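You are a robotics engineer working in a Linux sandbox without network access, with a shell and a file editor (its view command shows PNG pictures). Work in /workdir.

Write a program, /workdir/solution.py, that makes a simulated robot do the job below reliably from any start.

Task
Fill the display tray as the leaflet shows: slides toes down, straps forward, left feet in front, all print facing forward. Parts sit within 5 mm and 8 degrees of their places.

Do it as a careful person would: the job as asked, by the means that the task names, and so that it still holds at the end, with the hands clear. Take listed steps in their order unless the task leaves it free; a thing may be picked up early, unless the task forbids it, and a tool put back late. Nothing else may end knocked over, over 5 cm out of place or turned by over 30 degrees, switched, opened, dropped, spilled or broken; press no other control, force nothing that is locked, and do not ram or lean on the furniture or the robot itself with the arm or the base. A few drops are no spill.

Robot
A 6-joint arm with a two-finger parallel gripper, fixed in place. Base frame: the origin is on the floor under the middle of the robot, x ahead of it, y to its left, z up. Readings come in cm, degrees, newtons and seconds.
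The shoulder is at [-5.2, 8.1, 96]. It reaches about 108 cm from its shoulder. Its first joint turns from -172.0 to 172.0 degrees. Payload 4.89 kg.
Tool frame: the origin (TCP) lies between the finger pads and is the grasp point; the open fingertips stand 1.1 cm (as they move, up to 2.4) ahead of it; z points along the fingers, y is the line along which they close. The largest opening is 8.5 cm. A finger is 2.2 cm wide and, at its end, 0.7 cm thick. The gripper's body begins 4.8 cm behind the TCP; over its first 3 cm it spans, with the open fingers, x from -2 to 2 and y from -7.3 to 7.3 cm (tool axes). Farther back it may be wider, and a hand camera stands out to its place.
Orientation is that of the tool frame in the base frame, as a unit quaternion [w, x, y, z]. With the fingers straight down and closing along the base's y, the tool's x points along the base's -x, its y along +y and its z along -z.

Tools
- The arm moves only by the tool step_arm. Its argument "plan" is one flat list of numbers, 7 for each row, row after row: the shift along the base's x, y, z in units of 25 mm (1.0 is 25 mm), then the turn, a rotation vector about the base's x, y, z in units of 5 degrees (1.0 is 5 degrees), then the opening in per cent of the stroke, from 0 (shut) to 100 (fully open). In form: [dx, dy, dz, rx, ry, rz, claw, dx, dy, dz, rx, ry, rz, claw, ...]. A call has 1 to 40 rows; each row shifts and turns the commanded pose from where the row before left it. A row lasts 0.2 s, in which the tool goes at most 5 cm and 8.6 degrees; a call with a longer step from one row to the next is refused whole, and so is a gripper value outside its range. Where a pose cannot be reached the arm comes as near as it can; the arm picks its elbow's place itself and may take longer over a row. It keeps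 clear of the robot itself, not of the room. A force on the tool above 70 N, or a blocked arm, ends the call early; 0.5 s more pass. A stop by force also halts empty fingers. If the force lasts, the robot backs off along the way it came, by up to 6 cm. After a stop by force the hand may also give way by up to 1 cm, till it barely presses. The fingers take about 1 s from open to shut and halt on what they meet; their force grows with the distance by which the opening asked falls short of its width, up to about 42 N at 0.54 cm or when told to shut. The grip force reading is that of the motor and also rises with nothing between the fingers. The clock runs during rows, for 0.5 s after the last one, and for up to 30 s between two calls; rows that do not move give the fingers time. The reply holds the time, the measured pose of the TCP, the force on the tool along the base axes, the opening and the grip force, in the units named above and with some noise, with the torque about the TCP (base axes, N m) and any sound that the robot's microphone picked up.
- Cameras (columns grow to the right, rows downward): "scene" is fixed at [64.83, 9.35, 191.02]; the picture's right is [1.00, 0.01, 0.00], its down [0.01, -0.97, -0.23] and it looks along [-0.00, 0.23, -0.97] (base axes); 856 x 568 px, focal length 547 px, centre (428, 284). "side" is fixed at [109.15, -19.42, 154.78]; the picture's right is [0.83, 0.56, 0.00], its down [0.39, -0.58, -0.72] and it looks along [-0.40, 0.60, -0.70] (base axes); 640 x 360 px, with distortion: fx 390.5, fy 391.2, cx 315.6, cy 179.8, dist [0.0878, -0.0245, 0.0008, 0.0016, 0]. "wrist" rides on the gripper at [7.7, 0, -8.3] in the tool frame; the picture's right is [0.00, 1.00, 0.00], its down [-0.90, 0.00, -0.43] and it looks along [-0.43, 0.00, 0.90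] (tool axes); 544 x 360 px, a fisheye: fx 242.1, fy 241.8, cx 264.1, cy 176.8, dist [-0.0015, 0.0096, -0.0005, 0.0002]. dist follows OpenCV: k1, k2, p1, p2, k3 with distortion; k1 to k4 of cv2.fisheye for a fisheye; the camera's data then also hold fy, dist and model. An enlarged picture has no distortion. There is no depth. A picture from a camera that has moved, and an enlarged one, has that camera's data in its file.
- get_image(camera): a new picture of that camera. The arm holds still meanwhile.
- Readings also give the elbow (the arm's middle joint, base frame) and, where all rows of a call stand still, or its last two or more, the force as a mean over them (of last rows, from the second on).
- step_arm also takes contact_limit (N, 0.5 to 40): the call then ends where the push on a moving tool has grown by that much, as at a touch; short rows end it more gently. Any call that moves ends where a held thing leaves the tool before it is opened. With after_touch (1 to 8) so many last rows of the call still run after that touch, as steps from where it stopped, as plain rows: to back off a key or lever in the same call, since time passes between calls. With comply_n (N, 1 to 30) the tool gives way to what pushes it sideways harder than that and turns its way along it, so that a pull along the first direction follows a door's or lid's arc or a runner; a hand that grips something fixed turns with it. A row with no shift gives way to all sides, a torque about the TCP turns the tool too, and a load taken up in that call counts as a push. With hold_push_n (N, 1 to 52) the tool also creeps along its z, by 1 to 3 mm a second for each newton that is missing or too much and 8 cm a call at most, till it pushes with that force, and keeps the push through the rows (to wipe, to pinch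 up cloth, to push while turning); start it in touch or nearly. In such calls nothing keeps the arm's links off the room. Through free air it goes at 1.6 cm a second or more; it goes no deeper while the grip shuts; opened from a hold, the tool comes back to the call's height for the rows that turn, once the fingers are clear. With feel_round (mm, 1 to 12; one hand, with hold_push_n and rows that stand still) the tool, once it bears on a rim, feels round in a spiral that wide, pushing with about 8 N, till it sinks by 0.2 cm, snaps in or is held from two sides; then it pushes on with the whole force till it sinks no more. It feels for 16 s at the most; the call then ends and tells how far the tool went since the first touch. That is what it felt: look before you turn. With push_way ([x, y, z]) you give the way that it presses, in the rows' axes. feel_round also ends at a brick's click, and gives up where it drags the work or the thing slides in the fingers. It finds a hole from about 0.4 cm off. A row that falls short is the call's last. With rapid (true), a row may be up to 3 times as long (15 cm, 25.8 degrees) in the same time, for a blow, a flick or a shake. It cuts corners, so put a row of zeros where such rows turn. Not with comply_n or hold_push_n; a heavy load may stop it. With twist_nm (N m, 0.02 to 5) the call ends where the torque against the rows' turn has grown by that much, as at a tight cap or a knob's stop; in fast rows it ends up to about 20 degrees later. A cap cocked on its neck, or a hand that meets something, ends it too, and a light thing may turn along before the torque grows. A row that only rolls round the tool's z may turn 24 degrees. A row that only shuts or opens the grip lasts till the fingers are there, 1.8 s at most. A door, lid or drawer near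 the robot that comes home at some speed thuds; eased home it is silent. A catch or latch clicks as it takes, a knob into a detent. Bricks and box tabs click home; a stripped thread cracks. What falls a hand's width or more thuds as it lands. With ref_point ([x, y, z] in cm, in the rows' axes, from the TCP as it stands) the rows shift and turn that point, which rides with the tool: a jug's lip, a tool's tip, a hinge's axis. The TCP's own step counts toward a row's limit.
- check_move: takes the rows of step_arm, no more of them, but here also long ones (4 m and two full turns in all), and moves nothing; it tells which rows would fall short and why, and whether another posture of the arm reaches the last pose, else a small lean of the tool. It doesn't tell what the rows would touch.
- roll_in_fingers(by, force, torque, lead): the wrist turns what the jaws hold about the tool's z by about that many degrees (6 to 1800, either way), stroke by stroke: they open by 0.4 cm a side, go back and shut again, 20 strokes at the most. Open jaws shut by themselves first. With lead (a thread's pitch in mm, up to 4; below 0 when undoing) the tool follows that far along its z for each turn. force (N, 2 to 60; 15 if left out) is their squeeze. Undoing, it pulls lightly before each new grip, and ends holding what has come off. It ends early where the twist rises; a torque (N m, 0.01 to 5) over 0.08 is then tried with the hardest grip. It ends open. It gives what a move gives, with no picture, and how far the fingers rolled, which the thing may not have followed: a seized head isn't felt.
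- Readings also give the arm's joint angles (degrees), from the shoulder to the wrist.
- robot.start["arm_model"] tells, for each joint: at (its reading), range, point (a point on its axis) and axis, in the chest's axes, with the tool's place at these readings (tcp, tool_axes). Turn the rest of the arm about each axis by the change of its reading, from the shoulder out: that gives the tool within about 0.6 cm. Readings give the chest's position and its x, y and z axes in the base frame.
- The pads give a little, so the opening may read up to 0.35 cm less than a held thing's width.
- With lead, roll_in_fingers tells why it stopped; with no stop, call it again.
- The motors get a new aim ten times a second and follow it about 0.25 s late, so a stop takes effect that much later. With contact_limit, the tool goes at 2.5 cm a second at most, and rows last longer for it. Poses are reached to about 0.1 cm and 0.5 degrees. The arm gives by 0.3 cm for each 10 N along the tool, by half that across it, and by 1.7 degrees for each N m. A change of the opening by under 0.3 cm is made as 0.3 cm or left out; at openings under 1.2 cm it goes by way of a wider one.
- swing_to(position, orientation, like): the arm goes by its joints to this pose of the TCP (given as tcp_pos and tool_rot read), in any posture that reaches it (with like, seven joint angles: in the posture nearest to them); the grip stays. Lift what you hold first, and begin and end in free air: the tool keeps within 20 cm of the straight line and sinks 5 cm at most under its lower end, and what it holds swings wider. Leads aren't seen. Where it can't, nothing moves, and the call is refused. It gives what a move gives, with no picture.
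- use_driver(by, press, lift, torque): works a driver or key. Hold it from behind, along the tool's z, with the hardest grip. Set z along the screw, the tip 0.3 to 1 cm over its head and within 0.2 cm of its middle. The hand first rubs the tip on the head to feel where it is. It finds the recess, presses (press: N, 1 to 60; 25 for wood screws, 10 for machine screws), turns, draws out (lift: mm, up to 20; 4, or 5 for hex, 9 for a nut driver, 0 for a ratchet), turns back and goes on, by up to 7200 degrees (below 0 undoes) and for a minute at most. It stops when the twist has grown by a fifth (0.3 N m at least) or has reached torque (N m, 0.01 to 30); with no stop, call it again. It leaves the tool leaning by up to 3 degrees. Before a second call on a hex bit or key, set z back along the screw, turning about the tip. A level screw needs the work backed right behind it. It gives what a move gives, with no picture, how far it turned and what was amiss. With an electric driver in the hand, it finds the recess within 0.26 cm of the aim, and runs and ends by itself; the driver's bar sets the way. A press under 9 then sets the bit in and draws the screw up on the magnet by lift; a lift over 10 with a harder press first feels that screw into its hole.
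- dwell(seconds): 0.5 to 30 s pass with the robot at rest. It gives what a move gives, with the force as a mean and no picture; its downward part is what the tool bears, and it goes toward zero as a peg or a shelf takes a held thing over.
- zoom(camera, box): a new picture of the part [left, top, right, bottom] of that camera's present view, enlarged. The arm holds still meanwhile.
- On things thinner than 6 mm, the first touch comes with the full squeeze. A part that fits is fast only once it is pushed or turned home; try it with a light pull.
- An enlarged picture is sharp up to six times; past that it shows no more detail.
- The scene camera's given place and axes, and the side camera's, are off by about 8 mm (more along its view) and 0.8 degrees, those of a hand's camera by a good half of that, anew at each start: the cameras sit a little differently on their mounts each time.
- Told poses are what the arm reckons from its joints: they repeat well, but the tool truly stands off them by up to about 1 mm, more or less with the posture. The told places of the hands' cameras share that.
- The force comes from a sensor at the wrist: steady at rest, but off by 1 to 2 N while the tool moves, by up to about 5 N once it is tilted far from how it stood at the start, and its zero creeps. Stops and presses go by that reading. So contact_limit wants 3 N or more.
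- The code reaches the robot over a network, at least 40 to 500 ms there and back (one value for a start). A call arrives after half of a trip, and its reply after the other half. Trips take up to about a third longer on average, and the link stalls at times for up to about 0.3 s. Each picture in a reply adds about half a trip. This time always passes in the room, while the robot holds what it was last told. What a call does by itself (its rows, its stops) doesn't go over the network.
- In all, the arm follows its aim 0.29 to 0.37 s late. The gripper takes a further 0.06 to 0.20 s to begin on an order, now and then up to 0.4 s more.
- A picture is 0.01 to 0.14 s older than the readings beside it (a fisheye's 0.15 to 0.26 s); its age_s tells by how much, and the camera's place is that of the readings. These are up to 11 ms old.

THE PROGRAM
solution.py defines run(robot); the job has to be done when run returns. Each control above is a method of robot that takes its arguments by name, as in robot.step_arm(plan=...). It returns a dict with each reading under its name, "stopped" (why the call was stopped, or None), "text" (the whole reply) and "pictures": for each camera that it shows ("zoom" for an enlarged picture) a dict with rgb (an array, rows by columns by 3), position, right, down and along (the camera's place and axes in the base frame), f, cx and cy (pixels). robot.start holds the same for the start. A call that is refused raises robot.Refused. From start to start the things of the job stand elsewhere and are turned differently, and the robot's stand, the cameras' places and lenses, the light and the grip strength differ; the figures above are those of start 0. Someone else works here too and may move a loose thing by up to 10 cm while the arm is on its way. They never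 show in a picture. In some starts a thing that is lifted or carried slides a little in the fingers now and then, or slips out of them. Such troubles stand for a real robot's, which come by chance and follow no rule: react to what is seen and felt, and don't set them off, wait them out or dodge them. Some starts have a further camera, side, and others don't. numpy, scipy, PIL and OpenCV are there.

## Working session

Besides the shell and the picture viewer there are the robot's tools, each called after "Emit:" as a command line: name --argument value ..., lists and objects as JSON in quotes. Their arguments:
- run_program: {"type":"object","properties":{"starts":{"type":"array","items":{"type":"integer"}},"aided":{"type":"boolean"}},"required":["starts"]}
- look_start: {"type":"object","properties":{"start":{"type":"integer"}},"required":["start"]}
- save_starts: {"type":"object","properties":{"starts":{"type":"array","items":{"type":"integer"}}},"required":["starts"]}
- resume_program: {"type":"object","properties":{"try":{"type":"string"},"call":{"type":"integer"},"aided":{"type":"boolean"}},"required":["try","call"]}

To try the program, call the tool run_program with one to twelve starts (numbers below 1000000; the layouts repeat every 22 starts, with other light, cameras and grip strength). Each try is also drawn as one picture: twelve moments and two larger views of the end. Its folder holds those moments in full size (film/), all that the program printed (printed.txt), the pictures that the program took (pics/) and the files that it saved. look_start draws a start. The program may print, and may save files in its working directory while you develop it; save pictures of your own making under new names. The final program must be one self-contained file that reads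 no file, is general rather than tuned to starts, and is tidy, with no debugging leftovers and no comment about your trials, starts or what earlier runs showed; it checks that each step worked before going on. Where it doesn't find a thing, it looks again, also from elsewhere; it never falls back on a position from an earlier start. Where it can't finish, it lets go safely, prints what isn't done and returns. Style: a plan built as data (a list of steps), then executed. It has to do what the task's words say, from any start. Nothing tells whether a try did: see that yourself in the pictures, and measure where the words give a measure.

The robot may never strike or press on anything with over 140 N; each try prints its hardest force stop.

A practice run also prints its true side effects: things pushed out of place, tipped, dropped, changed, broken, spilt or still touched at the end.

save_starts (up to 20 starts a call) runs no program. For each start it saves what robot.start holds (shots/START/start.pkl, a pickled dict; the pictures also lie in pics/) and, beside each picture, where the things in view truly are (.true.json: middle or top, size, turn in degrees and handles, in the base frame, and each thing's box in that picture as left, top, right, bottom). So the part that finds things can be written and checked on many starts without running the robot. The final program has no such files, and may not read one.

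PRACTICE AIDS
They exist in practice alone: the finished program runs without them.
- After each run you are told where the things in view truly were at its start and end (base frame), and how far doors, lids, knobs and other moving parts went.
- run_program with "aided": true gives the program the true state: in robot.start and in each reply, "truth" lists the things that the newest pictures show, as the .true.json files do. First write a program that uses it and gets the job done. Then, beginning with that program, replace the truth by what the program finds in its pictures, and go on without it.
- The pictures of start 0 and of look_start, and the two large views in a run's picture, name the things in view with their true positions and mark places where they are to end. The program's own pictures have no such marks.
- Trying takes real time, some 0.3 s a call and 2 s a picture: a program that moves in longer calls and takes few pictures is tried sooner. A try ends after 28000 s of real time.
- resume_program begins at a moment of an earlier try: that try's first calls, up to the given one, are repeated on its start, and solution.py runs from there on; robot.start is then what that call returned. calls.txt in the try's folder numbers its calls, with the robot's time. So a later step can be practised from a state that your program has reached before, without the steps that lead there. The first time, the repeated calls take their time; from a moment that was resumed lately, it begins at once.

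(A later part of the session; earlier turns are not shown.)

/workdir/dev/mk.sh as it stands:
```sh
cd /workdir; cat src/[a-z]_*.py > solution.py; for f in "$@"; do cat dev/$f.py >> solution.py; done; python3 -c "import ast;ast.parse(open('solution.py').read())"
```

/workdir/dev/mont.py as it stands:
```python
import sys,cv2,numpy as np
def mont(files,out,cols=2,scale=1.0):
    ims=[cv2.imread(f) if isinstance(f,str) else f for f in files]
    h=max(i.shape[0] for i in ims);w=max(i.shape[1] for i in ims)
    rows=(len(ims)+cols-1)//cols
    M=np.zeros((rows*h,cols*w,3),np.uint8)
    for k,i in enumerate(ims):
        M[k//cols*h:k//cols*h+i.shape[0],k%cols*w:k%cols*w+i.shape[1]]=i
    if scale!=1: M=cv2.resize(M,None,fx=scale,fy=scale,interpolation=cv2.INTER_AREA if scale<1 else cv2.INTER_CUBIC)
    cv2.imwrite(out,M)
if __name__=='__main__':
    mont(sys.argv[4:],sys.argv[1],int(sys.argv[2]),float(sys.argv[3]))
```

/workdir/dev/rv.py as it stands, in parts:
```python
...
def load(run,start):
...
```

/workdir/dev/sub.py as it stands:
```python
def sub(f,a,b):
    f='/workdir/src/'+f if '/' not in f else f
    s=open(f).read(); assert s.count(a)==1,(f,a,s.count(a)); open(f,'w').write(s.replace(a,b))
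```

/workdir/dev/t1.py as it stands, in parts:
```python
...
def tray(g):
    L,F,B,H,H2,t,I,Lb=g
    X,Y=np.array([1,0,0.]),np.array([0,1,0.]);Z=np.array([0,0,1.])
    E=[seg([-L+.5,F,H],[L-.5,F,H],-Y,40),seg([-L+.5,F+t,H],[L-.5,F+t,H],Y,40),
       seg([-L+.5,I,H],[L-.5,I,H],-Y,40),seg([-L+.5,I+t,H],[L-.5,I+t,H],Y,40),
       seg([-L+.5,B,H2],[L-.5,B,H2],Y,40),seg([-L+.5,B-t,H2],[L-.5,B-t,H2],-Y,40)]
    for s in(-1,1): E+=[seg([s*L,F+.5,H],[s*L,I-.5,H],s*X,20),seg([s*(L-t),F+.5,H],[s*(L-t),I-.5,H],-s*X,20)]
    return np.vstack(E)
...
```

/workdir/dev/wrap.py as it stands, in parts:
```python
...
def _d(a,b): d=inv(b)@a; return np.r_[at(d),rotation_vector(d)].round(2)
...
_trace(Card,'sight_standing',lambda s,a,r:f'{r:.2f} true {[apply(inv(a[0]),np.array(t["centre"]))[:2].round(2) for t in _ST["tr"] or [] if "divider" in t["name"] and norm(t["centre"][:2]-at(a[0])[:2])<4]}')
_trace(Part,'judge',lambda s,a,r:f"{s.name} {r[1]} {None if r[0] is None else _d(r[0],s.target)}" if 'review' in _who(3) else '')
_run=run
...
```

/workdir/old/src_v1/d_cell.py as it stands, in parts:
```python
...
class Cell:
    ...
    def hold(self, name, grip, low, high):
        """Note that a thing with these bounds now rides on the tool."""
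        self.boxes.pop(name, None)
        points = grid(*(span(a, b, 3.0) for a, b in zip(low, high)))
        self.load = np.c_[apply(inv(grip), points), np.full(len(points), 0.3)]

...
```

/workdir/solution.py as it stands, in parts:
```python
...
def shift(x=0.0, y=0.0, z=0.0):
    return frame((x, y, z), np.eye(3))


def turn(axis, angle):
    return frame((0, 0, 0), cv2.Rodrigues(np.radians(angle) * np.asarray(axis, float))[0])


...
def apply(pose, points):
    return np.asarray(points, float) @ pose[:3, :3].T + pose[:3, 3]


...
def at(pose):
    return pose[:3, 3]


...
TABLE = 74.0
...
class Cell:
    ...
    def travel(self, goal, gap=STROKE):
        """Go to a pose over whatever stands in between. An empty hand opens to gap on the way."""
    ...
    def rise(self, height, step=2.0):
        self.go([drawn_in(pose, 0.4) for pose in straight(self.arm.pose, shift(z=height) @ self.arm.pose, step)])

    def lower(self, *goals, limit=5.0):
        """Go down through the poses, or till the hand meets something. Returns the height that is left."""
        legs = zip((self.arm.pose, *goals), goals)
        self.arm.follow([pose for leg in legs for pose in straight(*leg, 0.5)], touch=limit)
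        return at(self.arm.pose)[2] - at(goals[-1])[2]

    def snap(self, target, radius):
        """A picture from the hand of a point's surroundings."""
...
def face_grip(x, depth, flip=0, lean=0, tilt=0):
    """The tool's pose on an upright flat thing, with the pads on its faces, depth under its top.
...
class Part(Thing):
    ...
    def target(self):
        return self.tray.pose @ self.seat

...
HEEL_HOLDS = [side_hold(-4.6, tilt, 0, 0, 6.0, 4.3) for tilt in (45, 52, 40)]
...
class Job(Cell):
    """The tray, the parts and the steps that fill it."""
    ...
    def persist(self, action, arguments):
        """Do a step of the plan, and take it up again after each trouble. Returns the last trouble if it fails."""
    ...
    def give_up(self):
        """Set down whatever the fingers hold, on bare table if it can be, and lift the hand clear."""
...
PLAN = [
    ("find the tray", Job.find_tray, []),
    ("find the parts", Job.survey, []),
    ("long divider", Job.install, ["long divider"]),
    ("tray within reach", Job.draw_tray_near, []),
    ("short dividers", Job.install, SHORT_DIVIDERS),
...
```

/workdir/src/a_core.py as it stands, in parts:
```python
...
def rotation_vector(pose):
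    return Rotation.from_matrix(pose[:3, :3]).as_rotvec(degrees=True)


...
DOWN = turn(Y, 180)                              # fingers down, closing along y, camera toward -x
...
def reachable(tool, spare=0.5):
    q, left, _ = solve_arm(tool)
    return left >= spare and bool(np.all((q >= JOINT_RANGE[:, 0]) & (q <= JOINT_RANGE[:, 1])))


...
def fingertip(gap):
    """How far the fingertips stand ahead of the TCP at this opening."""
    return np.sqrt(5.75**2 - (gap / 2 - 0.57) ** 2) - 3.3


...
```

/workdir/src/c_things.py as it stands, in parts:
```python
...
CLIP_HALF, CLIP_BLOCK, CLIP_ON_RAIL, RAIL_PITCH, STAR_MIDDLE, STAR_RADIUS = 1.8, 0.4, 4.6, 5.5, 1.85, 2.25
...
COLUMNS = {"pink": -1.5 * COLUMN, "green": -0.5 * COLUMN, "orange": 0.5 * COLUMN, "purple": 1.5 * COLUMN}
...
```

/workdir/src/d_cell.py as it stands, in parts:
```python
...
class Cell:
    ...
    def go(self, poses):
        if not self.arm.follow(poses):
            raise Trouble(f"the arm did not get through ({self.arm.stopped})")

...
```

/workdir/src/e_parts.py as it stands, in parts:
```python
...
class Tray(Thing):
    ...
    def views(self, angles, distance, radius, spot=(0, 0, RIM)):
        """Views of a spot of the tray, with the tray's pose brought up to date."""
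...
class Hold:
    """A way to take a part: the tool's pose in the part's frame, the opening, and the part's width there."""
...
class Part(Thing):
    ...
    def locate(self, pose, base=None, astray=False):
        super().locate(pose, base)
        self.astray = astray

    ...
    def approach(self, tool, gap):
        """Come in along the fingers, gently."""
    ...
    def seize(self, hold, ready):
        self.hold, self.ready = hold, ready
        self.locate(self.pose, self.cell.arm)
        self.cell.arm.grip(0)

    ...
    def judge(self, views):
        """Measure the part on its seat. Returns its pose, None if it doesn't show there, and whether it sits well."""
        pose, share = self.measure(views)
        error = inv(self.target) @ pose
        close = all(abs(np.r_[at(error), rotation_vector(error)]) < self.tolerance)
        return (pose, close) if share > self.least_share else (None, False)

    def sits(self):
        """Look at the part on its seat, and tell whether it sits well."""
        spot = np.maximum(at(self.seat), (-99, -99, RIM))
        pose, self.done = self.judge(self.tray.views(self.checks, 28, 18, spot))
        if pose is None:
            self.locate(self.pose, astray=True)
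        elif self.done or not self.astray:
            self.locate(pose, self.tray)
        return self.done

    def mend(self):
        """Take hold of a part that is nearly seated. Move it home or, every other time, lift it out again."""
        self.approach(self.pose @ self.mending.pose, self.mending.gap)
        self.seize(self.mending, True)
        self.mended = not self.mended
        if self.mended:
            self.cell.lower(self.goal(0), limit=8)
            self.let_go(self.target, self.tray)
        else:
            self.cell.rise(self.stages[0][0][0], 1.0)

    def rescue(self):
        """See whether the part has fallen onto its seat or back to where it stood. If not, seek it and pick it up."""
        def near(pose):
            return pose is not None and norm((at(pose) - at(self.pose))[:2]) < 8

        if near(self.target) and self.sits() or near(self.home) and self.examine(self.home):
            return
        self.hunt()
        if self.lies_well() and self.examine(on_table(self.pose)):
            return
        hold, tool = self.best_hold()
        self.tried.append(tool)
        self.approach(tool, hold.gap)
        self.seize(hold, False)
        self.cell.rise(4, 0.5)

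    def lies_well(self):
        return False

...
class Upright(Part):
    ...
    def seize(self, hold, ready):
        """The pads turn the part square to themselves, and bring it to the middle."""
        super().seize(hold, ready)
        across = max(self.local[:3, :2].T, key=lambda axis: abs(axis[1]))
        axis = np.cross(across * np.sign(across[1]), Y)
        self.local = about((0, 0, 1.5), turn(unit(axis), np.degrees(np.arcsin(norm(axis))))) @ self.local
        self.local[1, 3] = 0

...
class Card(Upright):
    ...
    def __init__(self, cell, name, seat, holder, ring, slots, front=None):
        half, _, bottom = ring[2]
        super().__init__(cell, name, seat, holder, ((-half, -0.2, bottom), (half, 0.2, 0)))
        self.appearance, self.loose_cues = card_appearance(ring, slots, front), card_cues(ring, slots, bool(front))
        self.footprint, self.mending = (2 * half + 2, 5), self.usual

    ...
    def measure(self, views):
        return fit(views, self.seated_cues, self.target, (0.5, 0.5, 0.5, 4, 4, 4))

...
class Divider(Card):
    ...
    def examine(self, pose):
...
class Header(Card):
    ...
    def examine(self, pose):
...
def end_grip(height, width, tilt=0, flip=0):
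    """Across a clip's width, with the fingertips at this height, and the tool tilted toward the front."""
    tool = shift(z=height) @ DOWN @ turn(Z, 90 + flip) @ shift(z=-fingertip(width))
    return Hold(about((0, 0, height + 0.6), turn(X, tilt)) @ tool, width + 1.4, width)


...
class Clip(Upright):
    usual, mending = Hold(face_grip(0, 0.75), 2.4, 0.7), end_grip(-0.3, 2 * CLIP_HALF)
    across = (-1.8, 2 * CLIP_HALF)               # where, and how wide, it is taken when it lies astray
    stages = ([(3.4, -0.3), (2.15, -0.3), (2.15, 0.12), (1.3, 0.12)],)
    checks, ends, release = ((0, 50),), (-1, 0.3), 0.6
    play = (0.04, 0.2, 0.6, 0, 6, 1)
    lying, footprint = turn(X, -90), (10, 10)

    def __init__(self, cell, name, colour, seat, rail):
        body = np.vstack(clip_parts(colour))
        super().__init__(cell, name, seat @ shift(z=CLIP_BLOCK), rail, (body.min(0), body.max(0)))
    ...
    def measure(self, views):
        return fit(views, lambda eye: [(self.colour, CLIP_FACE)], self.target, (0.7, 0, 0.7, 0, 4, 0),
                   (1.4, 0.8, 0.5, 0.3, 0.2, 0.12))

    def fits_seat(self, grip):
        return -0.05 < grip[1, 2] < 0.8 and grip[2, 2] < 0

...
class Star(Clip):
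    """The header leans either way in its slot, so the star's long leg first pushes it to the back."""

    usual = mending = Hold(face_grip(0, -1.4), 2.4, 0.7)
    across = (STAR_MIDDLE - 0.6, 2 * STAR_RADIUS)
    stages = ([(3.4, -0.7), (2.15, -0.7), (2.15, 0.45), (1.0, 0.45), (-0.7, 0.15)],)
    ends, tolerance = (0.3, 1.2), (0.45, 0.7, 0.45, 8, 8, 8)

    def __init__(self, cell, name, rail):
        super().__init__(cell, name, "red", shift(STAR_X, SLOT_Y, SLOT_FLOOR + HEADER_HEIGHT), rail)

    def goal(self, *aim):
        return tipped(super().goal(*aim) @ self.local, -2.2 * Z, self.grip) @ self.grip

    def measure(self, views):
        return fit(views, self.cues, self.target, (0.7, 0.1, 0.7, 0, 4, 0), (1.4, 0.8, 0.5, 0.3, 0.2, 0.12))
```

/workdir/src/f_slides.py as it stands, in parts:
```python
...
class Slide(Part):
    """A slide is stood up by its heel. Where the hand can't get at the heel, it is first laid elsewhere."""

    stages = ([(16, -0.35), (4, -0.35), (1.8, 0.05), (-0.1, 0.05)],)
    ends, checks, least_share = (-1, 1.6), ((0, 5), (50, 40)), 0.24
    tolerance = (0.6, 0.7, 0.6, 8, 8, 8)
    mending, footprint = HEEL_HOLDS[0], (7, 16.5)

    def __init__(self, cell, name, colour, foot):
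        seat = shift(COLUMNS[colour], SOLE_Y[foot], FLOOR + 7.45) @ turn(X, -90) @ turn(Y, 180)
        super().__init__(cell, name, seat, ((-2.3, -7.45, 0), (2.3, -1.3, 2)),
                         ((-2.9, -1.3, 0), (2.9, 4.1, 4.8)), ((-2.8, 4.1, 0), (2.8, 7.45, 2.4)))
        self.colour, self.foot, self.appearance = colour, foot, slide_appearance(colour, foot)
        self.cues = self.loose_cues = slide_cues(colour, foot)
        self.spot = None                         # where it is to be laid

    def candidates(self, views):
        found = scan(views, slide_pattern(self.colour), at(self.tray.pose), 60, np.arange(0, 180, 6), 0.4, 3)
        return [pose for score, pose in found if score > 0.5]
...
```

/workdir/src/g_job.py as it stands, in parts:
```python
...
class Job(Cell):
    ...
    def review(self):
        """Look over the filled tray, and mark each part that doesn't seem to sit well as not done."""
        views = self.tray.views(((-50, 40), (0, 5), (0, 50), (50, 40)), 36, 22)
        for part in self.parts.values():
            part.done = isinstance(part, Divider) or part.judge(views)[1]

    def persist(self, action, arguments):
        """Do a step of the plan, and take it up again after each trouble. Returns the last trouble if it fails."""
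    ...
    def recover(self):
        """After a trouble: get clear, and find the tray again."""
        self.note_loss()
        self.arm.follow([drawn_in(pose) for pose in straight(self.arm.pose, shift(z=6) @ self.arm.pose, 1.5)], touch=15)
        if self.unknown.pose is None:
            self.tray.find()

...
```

```bash
cd /workdir && grep -h "stages = (\[(16" old/src_v*/f_slides.py old/src_v*/*.py | sort | uniq -c; for r in 17 18 21 22 25; do for f in left right; do echo -n "run $r $f: "; grep -hE "sits.*$f slide True" runs/0${r}_start*/log.txt | sed 's/.*true \[//; s/\].*//' | awk 'NF==3{print $2}' | sort -n | tr '\n' ' '; echo; done; done; grep -m1 -A0 "SHORT" runs/025_start114/log.txt; sed -n 436,440p runs/025_start114/calls.txt | cut -c1-400
```

```text
      4     stages = ([(16, -0.35), (4, -0.35), (1.8, -0.05), (-0.1, -0.05)],)
      4     stages = ([(16, -0.35), (4, -0.35), (1.8, 0.05), (-0.1, 0.05)],)
run 17 left: -3.3 -3.27 -3.27 -3.21 -3.18 -3.1 -3.08 -3.08 -3.07 -3.07 -3.06 -3.04 -3.03 -3.01 -3. -2.99 -2.98 -2.98 -2.95 -2.91 -2.91 -2.91 -2.87 -2.84 
run 17 right: 2.13 2.21 2.25 2.28 2.29 2.29 2.3 2.31 2.34 2.35 2.37 2.43 2.45 2.48 2.5 2.51 2.51 2.51 2.52 2.52 2.52 2.57 2.6 2.67 
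run 18 left: 
run 18 right: 
run 21 left: -3.03 -3.01 -3.01 -3. -2.91 -2.88 -2.85 -2.8 
run 21 right: 2.38 2.51 2.6 2.6 2.63 2.65 2.67 2.67 
run 22 left: -3.11 -3.11 -3.11 -3.1 -3.06 -3.06 -3.06 -3.03 -3.02 -3.02 -2.99 -2.97 -2.97 -2.96 -2.94 -2.93 -2.93 -2.93 -2.92 -2.92 -2.9 -2.9 -2.9 -2.89 -2.87 -2.87 -2.87 -2.84 
run 22 right: 2.21 2.32 2.34 2.38 2.4 2.43 2.44 2.46 2.47 2.48 2.51 2.52 2.52 2.53 2.55 2.56 2.56 2.57 2.57 2.59 2.6 2.6 2.6 2.65 2.66 2.67 2.68 2.7 2.7 2.7 2.71 2.71 
run 25 left: -3.27 -3.26 -3.23 -3.18 -3.18 -3.17 -3.16 -3.14 -3.1 -3.06 -3.04 -3.04 -3.03 -3.03 -2.99 -2.98 -2.97 -2.96 -2.95 -2.94 -2.93 -2.93 -2.93 -2.92 -2.92 -2.92 -2.91 -2.91 -2.91 -2.89 -2.89 -2.89 -2.87 -2.86 -2.86 -2.85 -2.84 -2.84 -2.82 -2.81 
run 25 right: 2.24 2.25 2.29 2.34 2.34 2.35 2.36 2.37 2.4 2.4 2.42 2.44 2.46 2.47 2.48 2.51 2.51 2.52 2.53 2.53 2.54 2.54 2.56 2.56 2.57 2.57 2.58 2.58 2.59 2.6 2.62 2.62 2.63 2.64 2.66 2.66 2.66 2.67 2.68 2.76 
[438 1056s]    SHORT clock: 1056.3 tcp_pos: [44.33, 60.41, 92.07] tool_rot: [0.002, 0.932, 0.362, 0.002] wrist_force: [0.1, -0.5, 0.3] moment: [0.08, 0.03, 0.0] width: 5.04 gripper_force: 0.1 joint angles: [46.9, 34.4, 0.0, 77.8, 112.2, 90.3, -175.4] elbow: [21.9, 18.0, 131.1] out of reach, approached as far as the arm can: row 1 (row 1: joint 6 at its end (1 is at the shoulder); short by 0.5 cm and 2.0 degrees) joint
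436 1048.0 s zoom
437 1055.2 s step_arm
438 1056.3 s step_arm
439 1057.9 s step_arm
440 1059.7 s step_arm
```

```bash
cd /workdir && ls dev/*.py | xargs grep -l "resume\|state_" ; cat dev/st.py | head -40; cat dev/jam1.py | head -40; python3 dev/rv.py 25 114 2 1.0 0 131p 133p 2>&1 | tail -3
```

```text
dev/hunt1.py
dev/hunt2.py
dev/st.py
dev/t25.py
dev/t26.py
dev/wrap.py
exec(open('/workdir/dev/rv.py').read().split("if __name__")[0])
np.set_printoptions(suppress=True,precision=2,linewidth=200)
class FakeRobot:
    start=dict(tool_rot=[0,0,1,0],tcp_pos=[19,41,108],width=8.5,wrist_force=[0,0,0],stopped=None)
def state(run,start,n):
    D,view=load(run,start); S=pickle.load(open(f'/workdir/runs/{int(run):03d}_start{start}/state_{n:04d}.pkl','rb'))
    j=Job(FakeRobot())
    for t,(b,l) in zip([t for t in j.things if t is not j.leaflet or int(run)>15],S['things']): t.base=None if b is None else j.arm if b==-1 else [t for t in j.things if t is not j.leaflet or int(run)>15][b]; t.local=l
    j.wrist.error,j.wrist.gain=S['cam']; j.overview=[view(k) for k in S['overview']]
    return j,D,view

def run(robot):
    np.set_printoptions(suppress=True,precision=2)
    arm=Arm(robot); arm.gap=0; p0=arm.pose; ty=turn(Z,-40.3)[:3,1]; tx=turn(Z,-40.3)[:3,0]
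    def t():
        r=robot.zoom(camera='wrist',box=[200,130,330,260]); a,b=[[x for x in r['truth'] if n in x['name']][0] for n in ('tray','long')]
        d=np.array(b['centre'])-a['centre']; return a['centre'],a['yaw'],round(d@tx,2),round(d@ty,2),round(d[2],2)
    for dy in (0.1,0,-0.05,-0.1,-0.15,-0.2,-0.25,-0.3,-0.35,-0.4,-0.5):
        up=shift(*(dy*ty+0.5*Z))@p0
        arm.move(shift(z=at(up)[2]-at(arm.aim)[2])@arm.aim); arm.settle(up)
        ok=arm.move(shift(z=-1.6)@arm.aim,step=.5,touch=5)
        d=at(arm.pose)-at(p0)
        print(dy,ok,round(d@ty,2),round(d[2],2),arm.force,t())
```

```bash
cd /workdir && cat dev/t26.py | cut -c1-240; ls runs/025_start114/state_04*; ls runs/025_start112/state_04*
```

```text
exec(open('/workdir/dev/st.py').read())
Slide.find=lambda s:None
for st in (5,1,3):
  ns=sorted(int(f[-8:-4]) for f in glob.glob(f'runs/015_start{st}/state_*'))
  for n in ns[4:12:2]+ns[5:6]:
    j,D,view=state(15,st,n)
    j.leaflet.locate(scan(j.overview, LEAFLET_PATTERN, apply(j.tray.pose, (36, 20, 0)), 14, yaw_of(j.tray.pose) + np.arange(-24, 25, 3), 0.5)[0][1])
    for s in j.parts.values():
        if isinstance(s,Slide) and s.base is None and (s.foot=='right' or n>=ns[min(8,len(ns)-1)] and len(ns)>8):
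            t=time.time()
            try:
                h,p=s.choose_hold()
                print(st,n,s.name[:10],'heel' if p is None else f'carry {CARRY_HOLDS.index(h)} room {s.room(h,s.pose):.1f} {diff(p,j.tray.pose)[[0,1,5]]} ready {s.suits(p,HEEL_HOLDS[:1])}',round(time.time()-t,1))
            except Trouble as e: print(st,n,e,round(time.time()-t,1))
runs/025_start114/state_0402.pkl
runs/025_start114/state_0412.pkl
runs/025_start114/state_0414.pkl
runs/025_start114/state_0424.pkl
runs/025_start114/state_0434.pkl
runs/025_start114/state_0443.pkl
runs/025_start114/state_0452.pkl
runs/025_start114/state_0461.pkl
runs/025_start114/state_0470.pkl
runs/025_start114/state_0479.pkl
runs/025_start114/state_0488.pkl
runs/025_start114/state_0497.pkl
runs/025_start112/state_0405.pkl
runs/025_start112/state_0407.pkl
runs/025_start112/state_0417.pkl
runs/025_start112/state_0427.pkl
runs/025_start112/state_0429.pkl
runs/025_start112/state_0439.pkl
runs/025_start112/state_0449.pkl
runs/025_start112/state_0451.pkl
runs/025_start112/state_0461.pkl
runs/025_start112/state_0471.pkl
runs/025_start112/state_0481.pkl
```

View /workdir/v/a.png

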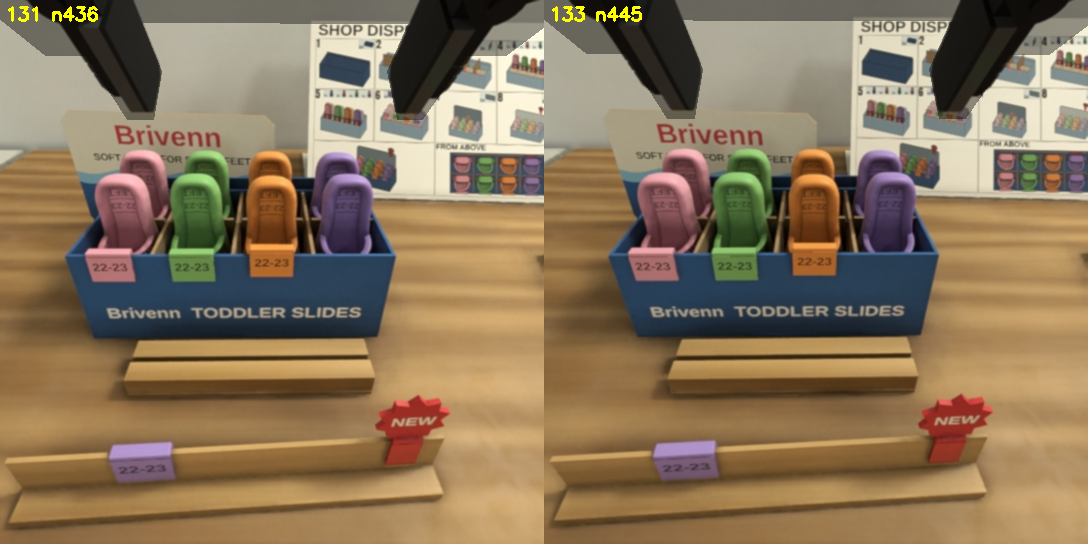

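```bash
cd /workdir && cat > dev/mkres.py <<'EOF'
# usage: mkres.py RUN START N driver.py [extra dev modules]  -> solution.py that restores the job's state and calls drive(job)
import sys,base64,subprocess,pickle
run,st,n,drv=sys.argv[1:5]
S=open(f'/workdir/runs/{int(run):03d}_start{st}/state_{int(n):04d}.pkl','rb').read()
lens=pickle.load(open('/workdir/shots/0/start.pkl','rb'))
subprocess.run(['sh','/workdir/dev/mk.sh','wrap',*sys.argv[5:]],check=True)
open('/workdir/solution.py','a').write(f'''

import base64 as _b64
def _restore(robot):
    S=_pk.loads(_b64.b64decode({base64.b64encode(S)!r}))
    st=dict(robot.start); st['pictures']={{**robot.get_image(camera='wrist')['pictures'],**robot.get_image(camera='scene')['pictures']}}; robot.start=st
    j=Job(robot)
    for t,(b,l),f in zip(j.things,S['things'],S['flags']):
        t.base=None if b is None else j.arm if b==-1 else j.things[b]; t.local=l; t.__dict__.update(f)
        if b==-1: t.hold=getattr(t,'usual',HEEL_HOLDS[0])
    j.wrist.error,j.wrist.gain=S['cam']; j.arm.gap=S['gap']
    return j
def _finish(job,first):
    for _, action, arguments in PLAN[first:]:
        if trouble := job.persist(action, arguments):
            job.give_up(); print('Stopped',trouble); return
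    print('filled')
def _tr(j,key):
    j.snap(at(j.tray.pose)+10*Z,30)
    T=[t for t in _ST['tr'] if 'tray' in t['name']][0]; P=shift(*T['centre'][:2],TABLE)@turn(Z,T['yaw'])
    return [(t['name'][:12],apply(inv(P),t['centre']).round(2).tolist(),t['tilt']) for t in _ST['tr'] if key in t['name']]
def _run(robot): drive(_restore(robot))
'''+open(drv).read())
EOF
cat > dev/d1.py <<'EOF'
def drive(j):
    c=j.parts['orange clip']; arm=j.arm
    print(_tr(j,'orange'))
    tool=c.target@face_grip(0,0)
    j.travel(shift(z=3)@tool,0.4)
    for lim in (3,5,8,12):
        left=j.lower(shift(z=-0.3)@tool,limit=lim); print(lim,round(left,2),arm.force); j.rise(2)
        print(_tr(j,'orange'))
    s=j.parts['orange left slide']
EOF
python3 dev/mkres.py 25 114 434 dev/d1.py
```

```text
(no output)
```

Emit:
resume_program --try "025_start114" --call 434 --aided true

```text
start 114: the program ran to its end; ended at 1062 s after 15 calls; force stops 0; side effects: none; picture: runs/026_start114/film.png
truly, at the start (base frame, cm): display tray middle [46.2, 66.6, 79.6], turned -45.0 degrees; long divider middle [40.5, 58.8, 79.2], turned -45.0 degrees; short divider middle [73.5, 39.1, 79.2], turned 25.0 degrees; short divider middle [75.0, 35.9, 79.2], turned 25.0 degrees; short divider middle [76.4, 32.7, 79.2], turned 25.0 degrees; pink left-foot toddler slide middle [25.2, 72.9, 76.4], turned -39.0 degrees; pink right-foot toddler slide middle [69.6, 48.4, 76.4], turned 126.0 degrees; pink size clip middle [34.6, 54.2, 77.1], turned -43.0 degrees; green left-foot toddler slide middle [49.6, 41.3, 76.4], turned -46.0 degrees; green right-foot toddler slide middle [33.1, 93.3, 76.4], turned -49.0 degrees; green size clip middle [26.5, 61.7, 77.1], turned -43.0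 degrees; orange left-foot toddler slide middle [17.4, 95.4, 76.4], turned 131.0 degrees; orange right-foot toddler slide middle [63.1, 55.9, 76.4], turned -48.0 degrees; orange size clip middle [38.6, 50.5, 77.1], turned -43.0 degrees; purple left-foot toddler slide middle [56.2, 35.7, 76.4], turned 142.0 degrees; purple right-foot toddler slide middle [18.1, 79.3, 76.4], turned -53.0 degrees
truly, at the end (base frame, cm): display tray middle [46.5, 66.9, 79.6], turned -46.0 degrees; long divider middle [46.3, 66.6, 79.1], turned -46.0 degrees; short divider middle [41.6, 71.5, 79.1], turned 43.0 degrees; short divider middle [46.3, 66.6, 79.1], turned 44.0 degrees; short divider middle [51.0, 61.7, 79.1], turned 44.0 degrees; pink left-foot toddler slide middle [37.3, 72.1, 81.9], turned 134.0 degrees; pink right-foot toddler slide middle [41.4, 76.0, 81.9], turned 134.0 degrees; pink size clip middle [35.1, 70.0, 83.0], turned -46.0 degrees; green left-foot toddler slide middle [41.9, 67.4, 81.9], turned 134.0 degrees; green right-foot toddler slide middle [46.0, 71.1, 81.9], turned 134.0 degrees; green size clip middle [39.9, 65.1, 83.0], turned -46.0 degrees; orange left-foot toddler slide middle [46.5, 62.3, 81.8], turned 134.0 degrees; orange right-foot toddler slide middle [50.5, 66.3, 81.9], turned 132.0 degrees; orange size clip middle [44.6, 60.3, 83.4], turned -46.0 degrees; purple left-foot toddler slide middle [51.5, 57.5, 81.9], turned 134.0 degrees; purple right-foot toddler slide middle [55.3, 61.1, 81.9], turned 133.0 degrees
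[('orange left-', [3.31, -3.34, 7.9], 90), ('orange right', [3.21, 2.46, 7.9], 90), ('orange size ', [3.36, -6.02, 9.5], 2)]
3 0.71 [ 0.1 -0.2  0.6]
[('orange left-', [3.31, -3.34, 7.9], 90), ('orange right', [3.21, 2.46, 7.9], 90), ('orange size ', [3.36, -6.02, 9.5], 2)]
5 0.74 [ 0.1 -0.7  1. ]
[('orange left-', [3.31, -3.34, 7.9], 90), ('orange right', [3.21, 2.46, 7.9], 90), ('orange size ', [3.36, -6.02, 9.5], 2)]
8 0.63 [0.5 0.  1. ]
[('orange left-', [3.31, -3.34, 7.9], 90), ('orange right', [3.21, 2.46, 7.9], 90), ('orange size ', [3.36, -6.02, 9.5], 2)]
12 0.24 [-0.53 -0.68  5.57]
                                                                                ~~~~~~^^^
  File "solution.py", line 942, in rise
    self.go([drawn_in(pose, 0.4) for pose in straight(self.arm.pose, shift(z=height) @ self.arm.pose, step)])
    ~~~~~~~^^^^^^^^^^^^^^^^^^^^^^^^^^^^^^^^^^^^^^^^^^^^^^^^^^^^^^^^^^^^^^^^^^^^^^^^^^^^^^^^^^^^^^^^^^^^^^^^^^
  File "solution.py", line 939, in go
    raise Trouble(f"the arm did not get through ({self.arm.stopped})")
<run_path>.Trouble: the arm did not get through (stopped in row 3: the held thing left the tool; the commanded pose is now the measured one)
```

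```bash
cd /workdir && python3 - <<'EOF'
exec(open('dev/sub.py').read())
sub('f_slides.py','''    stages = ([(16, -0.35), (4, -0.35), (1.8, 0.05), (-0.1, 0.05)],)
''','')
sub('f_slides.py','''        self.spot = None                         # where it is to be laid
''','''        self.spot = None                         # where it is to be laid
        behind = 0.22 if foot == "left" else 0.05  # in front, the clip's leg needs room between strap and wall
        self.stages = ([(16, -0.35), (4, -0.35), (1.8, behind), (-0.1, behind)],)
''')
sub('f_slides.py','''    def lies_well(self):
        return self.pose[2, 2]''','''    def push_back(self):
        """Push the seated slide's heel toward the rear with the shut fingers."""
        fingers = turn(X, 45) @ DOWN @ turn(Z, 90) @ shift(z=-fingertip(0.3))
        before, behind = (self.target @ shift(0, -5.2, z) @ fingers for z in (4, 1.6))
        self.cell.travel(before, 0.3)
        self.cell.lower(behind, limit=6)
        self.cell.go([before])

    def lies_well(self):
        return self.pose[2, 2]''')
sub('e_parts.py','''    def fits_seat(self, grip):''','''    def mend(self):
        """A clip that stays high stands on the strap of the slide behind it."""
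        if self.colour in COLUMNS and at(self.local)[2] > at(self.seat)[2] + 0.3:
            return self.cell.parts[f"{self.colour} left slide"].push_back()
        self.local[2, 3] = at(self.seat)[2]
        super().mend()

    def fits_seat(self, grip):''')
sub('e_parts.py','''        self.approach(self.pose @ self.mending.pose, self.mending.gap)
        self.seize(self.mending, True)
''','''        hold = max(self.mendings, key=lambda hold: reachable(self.pose @ hold.pose, 0))
        self.approach(self.pose @ hold.pose, hold.gap)
        self.seize(hold, True)
''')
sub('e_parts.py','self.footprint, self.mending = (2 * half + 2, 5), self.usual','self.footprint, self.mendings = (2 * half + 2, 5), [self.usual]')
sub('e_parts.py','''    usual, mending = Hold(face_grip(0, 0.75), 2.4, 0.7), end_grip(-0.3, 2 * CLIP_HALF)
''','''    usual = Hold(face_grip(0, 0.75), 2.4, 0.7)
    mendings = [end_grip(-CLIP_BLOCK - 0.05, 2 * CLIP_HALF, 0, flip) for flip in (0, 180)]
''')
sub('e_parts.py','''    usual = mending = Hold(face_grip(0, -1.4), 2.4, 0.7)
''','''    usual = Hold(face_grip(0, -1.4), 2.4, 0.7)
    mendings = [usual]
''')
sub('f_slides.py','mending, footprint = HEEL_HOLDS[0], (7, 16.5)','mendings, footprint = HEEL_HOLDS, (7, 16.5)')
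sub('e_parts.py','''        """Measure the part on its seat. Returns its pose, None if it doesn't show there, and whether it sits well."""
        pose, share = self.measure(views)
        error = inv(self.target) @ pose
        close = all(abs(np.r_[at(error), rotation_vector(error)]) < self.tolerance)
        return (pose, close) if share > self.least_share else (None, False)
''','''        """Measure the part on its seat, and note whether it sits well. Returns its pose and the share that shows."""
        pose, share = self.measure(views)
        error = inv(self.target) @ pose
        self.done = share > self.least_share and all(abs(np.r_[at(error), rotation_vector(error)]) < self.tolerance)
        return pose, share
''')
sub('e_parts.py','''        pose, self.done = self.judge(self.tray.views(self.checks, 28, 18, spot))
        if pose is None:
            self.locate(self.pose, astray=True)
        elif self.done or not self.astray:
            self.locate(pose, self.tray)
        return self.done
''','''        pose, share = self.judge(self.tray.views(self.checks, 28, 18, spot))
        if self.done or share > (0.7 if self.astray else self.least_share):
            self.locate(pose, self.tray)
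        else:
            self.locate(self.pose, astray=True)
        return self.done
''')
sub('e_parts.py','''        if near(self.target) and self.sits() or near(self.home) and self.examine(self.home):
            return
''','''        if near(self.target):
            self.sits()
        if not self.astray or near(self.home) and self.examine(self.home):
            return
''')
sub('g_job.py','''        for part in self.parts.values():
            part.done = isinstance(part, Divider) or part.judge(views)[1]
''','''        for part in self.parts.values():
            if not isinstance(part, Divider):
                part.judge(views)
''')
sub('/workdir/dev/wrap.py','''f"{s.name} {r[1]} {None if r[0] is None else _d(r[0],s.target)}"''','''f"{s.name} {s.done} {_d(r[0],s.target)} {r[1]:.2f}"''')
EOF
cat > dev/d1.py <<'EOF'
def drive(j):
    c=j.parts['orange clip']; arm=j.arm
    print(_tr(j,'orange'))
    print(j.persist(Job.install,['orange clip']))
    print(_tr(j,'orange'))
    # shift the green clip and pink clip sideways through the mend grip, then let the program mend them
    for name,dx in (('green clip',0.8),('pink clip',-0.7)):
        c=j.parts[name]; seat=c.seat; c.seat=seat@shift(dx); c.mended=False
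        try: c.mend()
        except Trouble as e: print('mend',e); j.recover()
        c.seat=seat; c.mended=False; c.done=False
        print(_tr(j,c.colour))
        print(j.persist(Job.install,[name])); print(_tr(j,c.colour))
    for name in ('purple left slide','green right slide'):
        c=j.parts[name]; c.mend(); c.done=False; print(_tr(j,c.colour)); c.mend()
        print(j.persist(Job.install,[name])); print(_tr(j,c.colour))
    _finish(j,7)
    for name in ('star',):
        c=j.parts[name]; c.mend(); c.done=False; c.mend()
        print(j.persist(Job.install,[name]))
EOF
python3 dev/mkres.py 25 114 434 dev/d1.py
```

```text
(no output)
```

Emit:
resume_program --try "025_start114" --call 434 --aided true

```text
start 114: the program ran to its end; ended at 1478 s after 194 calls; force stops 0; side effects: none; picture: runs/027_start114/film.png
truly, at the start (base frame, cm): display tray middle [46.2, 66.6, 79.6], turned -45.0 degrees; long divider middle [40.5, 58.8, 79.2], turned -45.0 degrees; short divider middle [73.5, 39.1, 79.2], turned 25.0 degrees; short divider middle [75.0, 35.9, 79.2], turned 25.0 degrees; short divider middle [76.4, 32.7, 79.2], turned 25.0 degrees; pink left-foot toddler slide middle [25.2, 72.9, 76.4], turned -39.0 degrees; pink right-foot toddler slide middle [69.6, 48.4, 76.4], turned 126.0 degrees; pink size clip middle [34.6, 54.2, 77.1], turned -43.0 degrees; green left-foot toddler slide middle [49.6, 41.3, 76.4], turned -46.0 degrees; green right-foot toddler slide middle [33.1, 93.3, 76.4], turned -49.0 degrees; green size clip middle [26.5, 61.7, 77.1], turned -43.0 degrees; orange left-foot toddler slide middle [17.4, 95.4, 76.4], turned 131.0 degrees; orange right-foot toddler slide middle [63.1, 55.9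, 76.4], turned -48.0 degrees; orange size clip middle [38.6, 50.5, 77.1], turned -43.0 degrees; purple left-foot toddler slide middle [56.2, 35.7, 76.4], turned 142.0 degrees; purple right-foot toddler slide middle [18.1, 79.3, 76.4], turned -53.0 degrees
truly, at the end (base frame, cm): display tray middle [46.5, 66.9, 79.6], turned -46.0 degrees; long divider middle [46.4, 66.7, 79.2], turned -46.0 degrees; short divider middle [41.6, 71.5, 79.1], turned 44.0 degrees; short divider middle [46.3, 66.6, 79.1], turned 44.0 degrees; short divider middle [51.1, 61.8, 79.1], turned 44.0 degrees; pink left-foot toddler slide middle [37.4, 72.2, 81.9], turned 134.0 degrees; pink right-foot toddler slide middle [41.4, 76.0, 81.9], turned 134.0 degrees; pink size clip middle [35.2, 70.1, 83.0], turned -46.0 degrees; green left-foot toddler slide middle [42.0, 67.4, 81.9], turned 134.0 degrees; green right-foot toddler slide middle [46.1, 71.1, 81.9], turned 134.0 degrees; green size clip middle [39.9, 65.2, 83.0], turned -45.0 degrees; orange left-foot toddler slide middle [46.6, 62.4, 82.0], turned 134.0 degrees; orange right-foot toddler slide middle [50.6, 66.4, 81.9], turned 132.0 degrees; orange size clip middle [44.6, 60.4, 83.0], turned -46.0 degrees; purple left-foot toddler slide middle [51.3, 57.6, 82.0], turned 134.0 degrees; purple right-foot toddler slide middle [55.4, 61.2, 81.9], turned 133.0 degrees
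[('orange left-', [3.31, -3.34, 7.9], 90), ('orange right', [3.21, 2.46, 7.9], 90), ('orange size ', [3.36, -6.02, 9.5], 2)]
None
[('orange left-', [3.31, -3.2, 8.0], 81), ('orange right', [3.21, 2.46, 7.9], 90), ('orange size ', [3.36, -6.02, 9.0], 0)]
[('green left-f', [-3.56, -2.96, 7.9], 90), ('green right-', [-3.37, 2.56, 7.9], 90), ('green size c', [-2.65, -6.06, 9.0], 0)]
None
[('green left-f', [-3.56, -2.96, 7.9], 90), ('green right-', [-3.37, 2.56, 7.9], 90), ('green size c', [-3.43, -6.0, 9.0], 0)]
[('pink left-fo', [-10.13, -3.01, 7.9], 90), ('pink right-f', [-10.09, 2.65, 7.9], 90), ('pink size cl', [-10.86, -6.06, 9.0], 0)]
None
[('pink left-fo', [-10.13, -3.01, 7.9], 90), ('pink right-f', [-10.09, 2.65, 7.9], 90), ('pink size cl', [-10.15, -6.05, 9.0], 0)]
[('purple left-', [10.24, -2.93, 7.9], 90), ('purple right', [10.29, 2.3, 7.9], 90)]
None
[('purple left-', [9.96, -3.22, 8.0], 81), ('purple right', [10.29, 2.3, 7.9], 90)]
[('green left-f', [-3.56, -2.96, 7.9], 90), ('green right-', [-3.51, 2.56, 7.9], 90), ('green size c', [-3.43, -6.0, 9.0], 0)]
None
[('green left-f', [-3.56, -2.96, 7.9], 90), ('green right-', [-3.3, 2.63, 7.9], 90), ('green size c', [-3.43, -6.0, 9.0], 0)]
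filled
None
```

```bash
cd /workdir && grep -E "judge|sits|TROUBLE|lower|sight|held" runs/027_start114/log.txt | cut -c1-170 | head -90
```

```text
[5 1049s]   fit measure<judge [1] [-0.03  0.    0.68  0.    0.25  0.  ] 1.0
[5 1049s]   sits advance<_ipart orange clip False err [-0.03  0.    0.68  0.    0.25  0.  ] true [ 3.39 -5.88  9.5 ] (1, 2)
[7 1054s]   lower push_back<mend left 0.04 off [-0.01  0.01 -0.05 -0.08 -0.06  0.07] F [ 1.13 -1.95  1.3 ] w 0.28
[10 1057s]   fit measure<judge [2] [-0.04  0.    0.15  0.   -0.95  0.  ] 0.92
[10 1057s]   sits advance<_ipart orange clip True err [-0.04  0.    0.15  0.   -0.95  0.  ] true [ 3.39 -5.87  9.  ] (1, 0)
[15 1072s]   lower mend<mend left -0.00 off [ 0.01 -0.05  0.    0.11  0.   -0.1 ] F [-0.33  0.52  2.81] w 3.6
[20 1083s]   fit measure<judge [5] [ 0.7   0.    0.09 -0.   -0.76 -0.  ] 1.0
[20 1083s]   sits advance<_ipart green clip False err [ 0.7   0.    0.09  0.   -0.76 -0.  ] true [-2.63 -5.89  9.  ] (1, 0)
[24 1098s]   lower mend<mend left 0.09 off [-0.03 -0.02 -0.09 -0.53  0.17 -0.21] F [ 1.15 -1.38  5.02] w 3.6
[28 1108s]   fit measure<judge [6] [-0.01  0.    0.11  0.    0.13 -0.  ] 1.0
[28 1108s]   sits advance<_ipart green clip True err [-0.01  0.    0.11  0.    0.13 -0.  ] true [-3.4  -5.85  9.  ] (1, 0)
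[33 1123s]   lower mend<mend left 0.02 off [ 0.02  0.04 -0.02 -0.19 -0.11  0.03] F [-0.01 -0.59  0.73] w 3.6
[38 1134s]   fit measure<judge [9] [-0.67  0.    0.04 -0.    0.5  -0.  ] 1.0
[38 1134s]   sits advance<_ipart pink clip False err [-0.67  0.    0.04  0.    0.5  -0.  ] true [-10.86  -5.91   9.  ] (1, 0)
[42 1148s]   lower mend<mend left 0.01 off [-0.   -0.   -0.01 -0.06  0.11  0.02] F [-0.56  0.69  2.9 ] w 3.6
[46 1159s]   fit measure<judge [10] [ 0.    0.    0.04  0.    0.09 -0.  ] 1.0
[46 1159s]   sits advance<_ipart pink clip True err [ 0.    0.    0.04  0.    0.09 -0.  ] true [-10.15  -5.88   9.  ] (1, 0)
[51 1170s]   lower mend<drive left 0.25 off [-0.2  -0.04 -0.15  0.29  0.01 -0.4 ] F [ 3.16 -3.32  8.09] w 2.52
[60 1188s]    held purple left- centre err [-0.05  0.08 -0.66] tilt err -1
[60 1188s]   fit fitted<sight [13] [ 0.02  0.14 -0.    1.63  0.02 -0.83] 0.55
[60 1188s]   fit fitted<sight [13] [-0.09  0.01  0.13 -3.7  -0.07 -0.31] 0.48
[60 1188s]   fit fitted<sight [13] [-0.06  0.12  0.08 -1.71 -0.03 -0.8 ] 0.48
[60 1188s]   fit fitted<sight [13] [-0.09  0.41  0.12  5.98 -0.02  0.25] 0.76
[60 1188s]   fit fitted<sight [13] [ 0.01  0.17 -0.07  3.06  0.   -0.96] 0.56
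[60 1188s]   fit fitted<sight [13] [-0.13 -0.11 -0.11  0.49 -0.13 -0.07] 0.37
[60 1188s]   fit fitted<sight [13] [-0.26 -0.31 -0.03  0.06 -0.15  1.23] 0.38
[60 1188s]   fit fitted<sight [13] [-0.34 -0.02 -0.07 -1.06 -0.24  1.74] 0.3
[62 1198s]   lower feed<put left 0.09 off [-0.04  0.   -0.08  0.09 -0.17 -0.01] F [ 1.53 -1.23  3.71] w 2.48
[68 1209s]   fit measure<judge [14, 15] [-0.   -0.29 -0.13  5.6  -1.78 -0.61] 0.51
[68 1209s]   sits advance<_ipart purple left slide True err [-0.   -0.29 -0.13  5.6  -1.78 -0.61] true [10.05 -3.2   8.  ] (180, 81)
[73 1223s]   lower mend<drive left 0.18 off [-0.13 -0.05 -0.13  0.02 -0.3   0.27] F [ 1.26 -2.08  7.22] w 2.52
[82 1242s]    held green right- centre err [-0.03  0.05 -0.08] tilt err -1
[82 1242s]   fit fitted<sight [18] [ 0.12 -0.03  0.01  1.4   0.13 -1.39] 0.94
[84 1251s]   lower feed<put left 0.23 off [-0.17  0.01 -0.16  0.37  0.05  0.19] F [ 1.69 -1.68  4.53] w 2.52
[90 1262s]   fit measure<judge [19, 20] [-0.04 -0.17 -0.    2.4   0.56  0.38] 0.54
[90 1262s]   sits advance<_ipart green right slide True err [-0.04 -0.17 -0.    2.4   0.56  0.38] true [-3.25  2.66  7.9 ] (181, 90)
[98 1282s]   lower take<advance left -0.05 off [ 0.07 -0.03  0.05 -0.    0.   -0.01] F [0.52 0.08 1.01] w 2.4
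[109 1300s]   lower feed<put left -0.03 off [ 0.    0.01  0.03 -0.15 -0.22  0.13] F [ 0.56 -0.07  0.67] w 0.72
[113 1308s]   fit measure<judge [27] [0.08 0.   0.01 0.   0.31 0.  ] 0.95
[113 1308s]   sits advance<_ipart purple clip True err [ 0.08 -0.    0.01  0.    0.31  0.  ] true None []
[120 1324s]   lower take<advance left 0.03 off [-0.03 -0.01 -0.03  0.2   0.05 -0.14] F [ 0.36 -0.35  0.79] w 4.04
[130 1343s]   lower feed<feed left -0.02 off [-0.04 -0.    0.02 -0.03 -0.41  0.18] F [ 0.48 -0.39  0.24] w 0.28
[136 1353s]   lower feed<feed left 0.73 off [ 0.07 -0.01 -0.73 -0.11  0.   -0.06] F [ 0.4 -0.3  1.7] w 0.28
[142 1364s]   fit measure<judge [33, 34] [ 0.06 -0.32 -0.03  0.95  0.33  0.09] 0.8
[142 1364s]   sits advance<_ipart header True err [ 0.06 -0.32 -0.03  0.95  0.33  0.09] true None []
[149 1383s]   lower take<advance left -0.05 off [ 0.02 -0.06  0.05  0.3   0.13  0.15] F [ 0.35 -0.3   0.75] w 2.36
[160 1403s]   lower feed<put left 0.73 off [-0.06  0.06 -0.73 -0.42  0.07 -0.12] F [ 0.1 -0.3  1.6] w 0.28
[164 1411s]   fit measure<judge [40] [ 0.13  0.07 -0.28  0.    0.08  0.  ] 0.73
[164 1411s]   sits advance<_ipart star True err [ 0.13  0.07 -0.28  0.    0.08 -0.  ] true None []
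[172 1429s]   fit measure<judge [41, 42, 43, 44] [ 0.04 -0.05  0.04 -0.46  0.17  0.05] 0.63
[172 1429s]   judge review<persist header True [ 0.04 -0.05  0.04 -0.46  0.17  0.05] 0.63
[172 1429s]   fit measure<judge [41, 42, 43, 44] [ 0.06  0.03 -0.21 -0.   -0.03 -0.  ] 0.56
[172 1429s]   judge review<persist star True [ 0.06  0.03 -0.21 -0.   -0.03 -0.  ] 0.56
[172 1429s]   fit measure<judge [41, 42, 43, 44] [ 0.08 -0.25 -0.21  1.66 -1.43 -1.15] 0.48
[172 1429s]   judge review<persist pink right slide True [ 0.08 -0.25 -0.21  1.66 -1.43 -1.15] 0.48
[172 1429s]   fit measure<judge [41, 42, 43, 44] [ 0.03 -0.08  0.01  3.49  1.61 -0.85] 0.44
[172 1429s]   judge review<persist pink left slide True [ 0.03 -0.08  0.01  3.49  1.61 -0.85] 0.44
[172 1429s]   fit measure<judge [41, 42, 43, 44] [ 0.17 -0.3  -0.13  1.81 -2.36 -2.7 ] 0.46
[172 1429s]   judge review<persist green right slide True [ 0.17 -0.3  -0.13  1.81 -2.36 -2.7 ] 0.46
[172 1429s]   fit measure<judge [41, 42, 43, 44] [ 0.15 -0.29  0.18  3.9   3.54 -1.51] 0.48
[172 1429s]   judge review<persist green left slide True [ 0.15 -0.29  0.18  3.9   3.54 -1.51] 0.48
[172 1429s]   fit measure<judge [41, 42, 43, 44] [ 0.   -0.26 -0.11 -0.93 -0.34  1.2 ] 0.54
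[172 1429s]   judge review<persist orange right slide True [ 0.   -0.26 -0.11 -0.93 -0.34  1.2 ] 0.54
[172 1429s]   fit measure<judge [41, 42, 43, 44] [-0.11 -0.1  -0.11  7.09  0.09  1.5 ] 0.47
[172 1429s]   judge review<persist orange left slide True [-0.11 -0.1  -0.11  7.09  0.09  1.5 ] 0.47
[172 1429s]   fit measure<judge [41, 42, 43, 44] [-0.16 -0.06  0.02  0.7  -2.23  0.03] 0.48
[172 1429s]   judge review<persist purple right slide True [-0.16 -0.06  0.02  0.7  -2.23  0.03] 0.48
[172 1429s]   fit measure<judge [41, 42, 43, 44] [-0.13 -0.08 -0.2   4.39 -0.83  3.21] 0.46
[172 1429s]   judge review<persist purple left slide True [-0.13 -0.08 -0.2   4.39 -0.83  3.21] 0.46
[172 1429s]   fit measure<judge [41, 42, 43, 44] [ 0.03  0.    0.03  0.    0.02 -0.  ] 0.55
[172 1429s]   judge review<persist pink clip True [ 0.03  0.    0.03  0.    0.02 -0.  ] 0.55
[172 1429s]   fit measure<judge [41, 42, 43, 44] [-0.04  0.    0.03 -0.   -0.86 -0.  ] 0.74
[172 1429s]   judge review<persist green clip True [-0.04  0.    0.03 -0.   -0.86 -0.  ] 0.74
[172 1429s]   fit measure<judge [41, 42, 43, 44] [-0.05  0.    0.15 -0.   -0.03 -0.  ] 0.82
[172 1429s]   judge review<persist orange clip True [-0.05  0.    0.15 -0.   -0.03 -0.  ] 0.82
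[172 1429s]   fit measure<judge [41, 42, 43, 44] [-0.02  0.   -0.07  0.    0.05 -0.  ] 0.45
[172 1429s]   judge review<persist purple clip True [-0.02  0.   -0.07  0.    0.05 -0.  ] 0.45
[176 1445s]   lower mend<mend left -0.02 off [-0.06 -0.01  0.02 -0.2   0.08 -0.11] F [ 0.28 -0.45  1.  ] w 0.28
[190 1469s]   lower feed<put left 0.58 off [-0.1   0.04 -0.58 -0.14 -0.25  0.13] F [ 0.1 -0.2  1.5] w 0.28
[194 1478s]   fit measure<judge [47] [ 0.06  0.07 -0.25 -0.   -0.34 -0.  ] 0.77
[194 1478s]   sits advance<_ipart star True err [ 0.06  0.07 -0.25 -0.   -0.34 -0.  ] true None []
```

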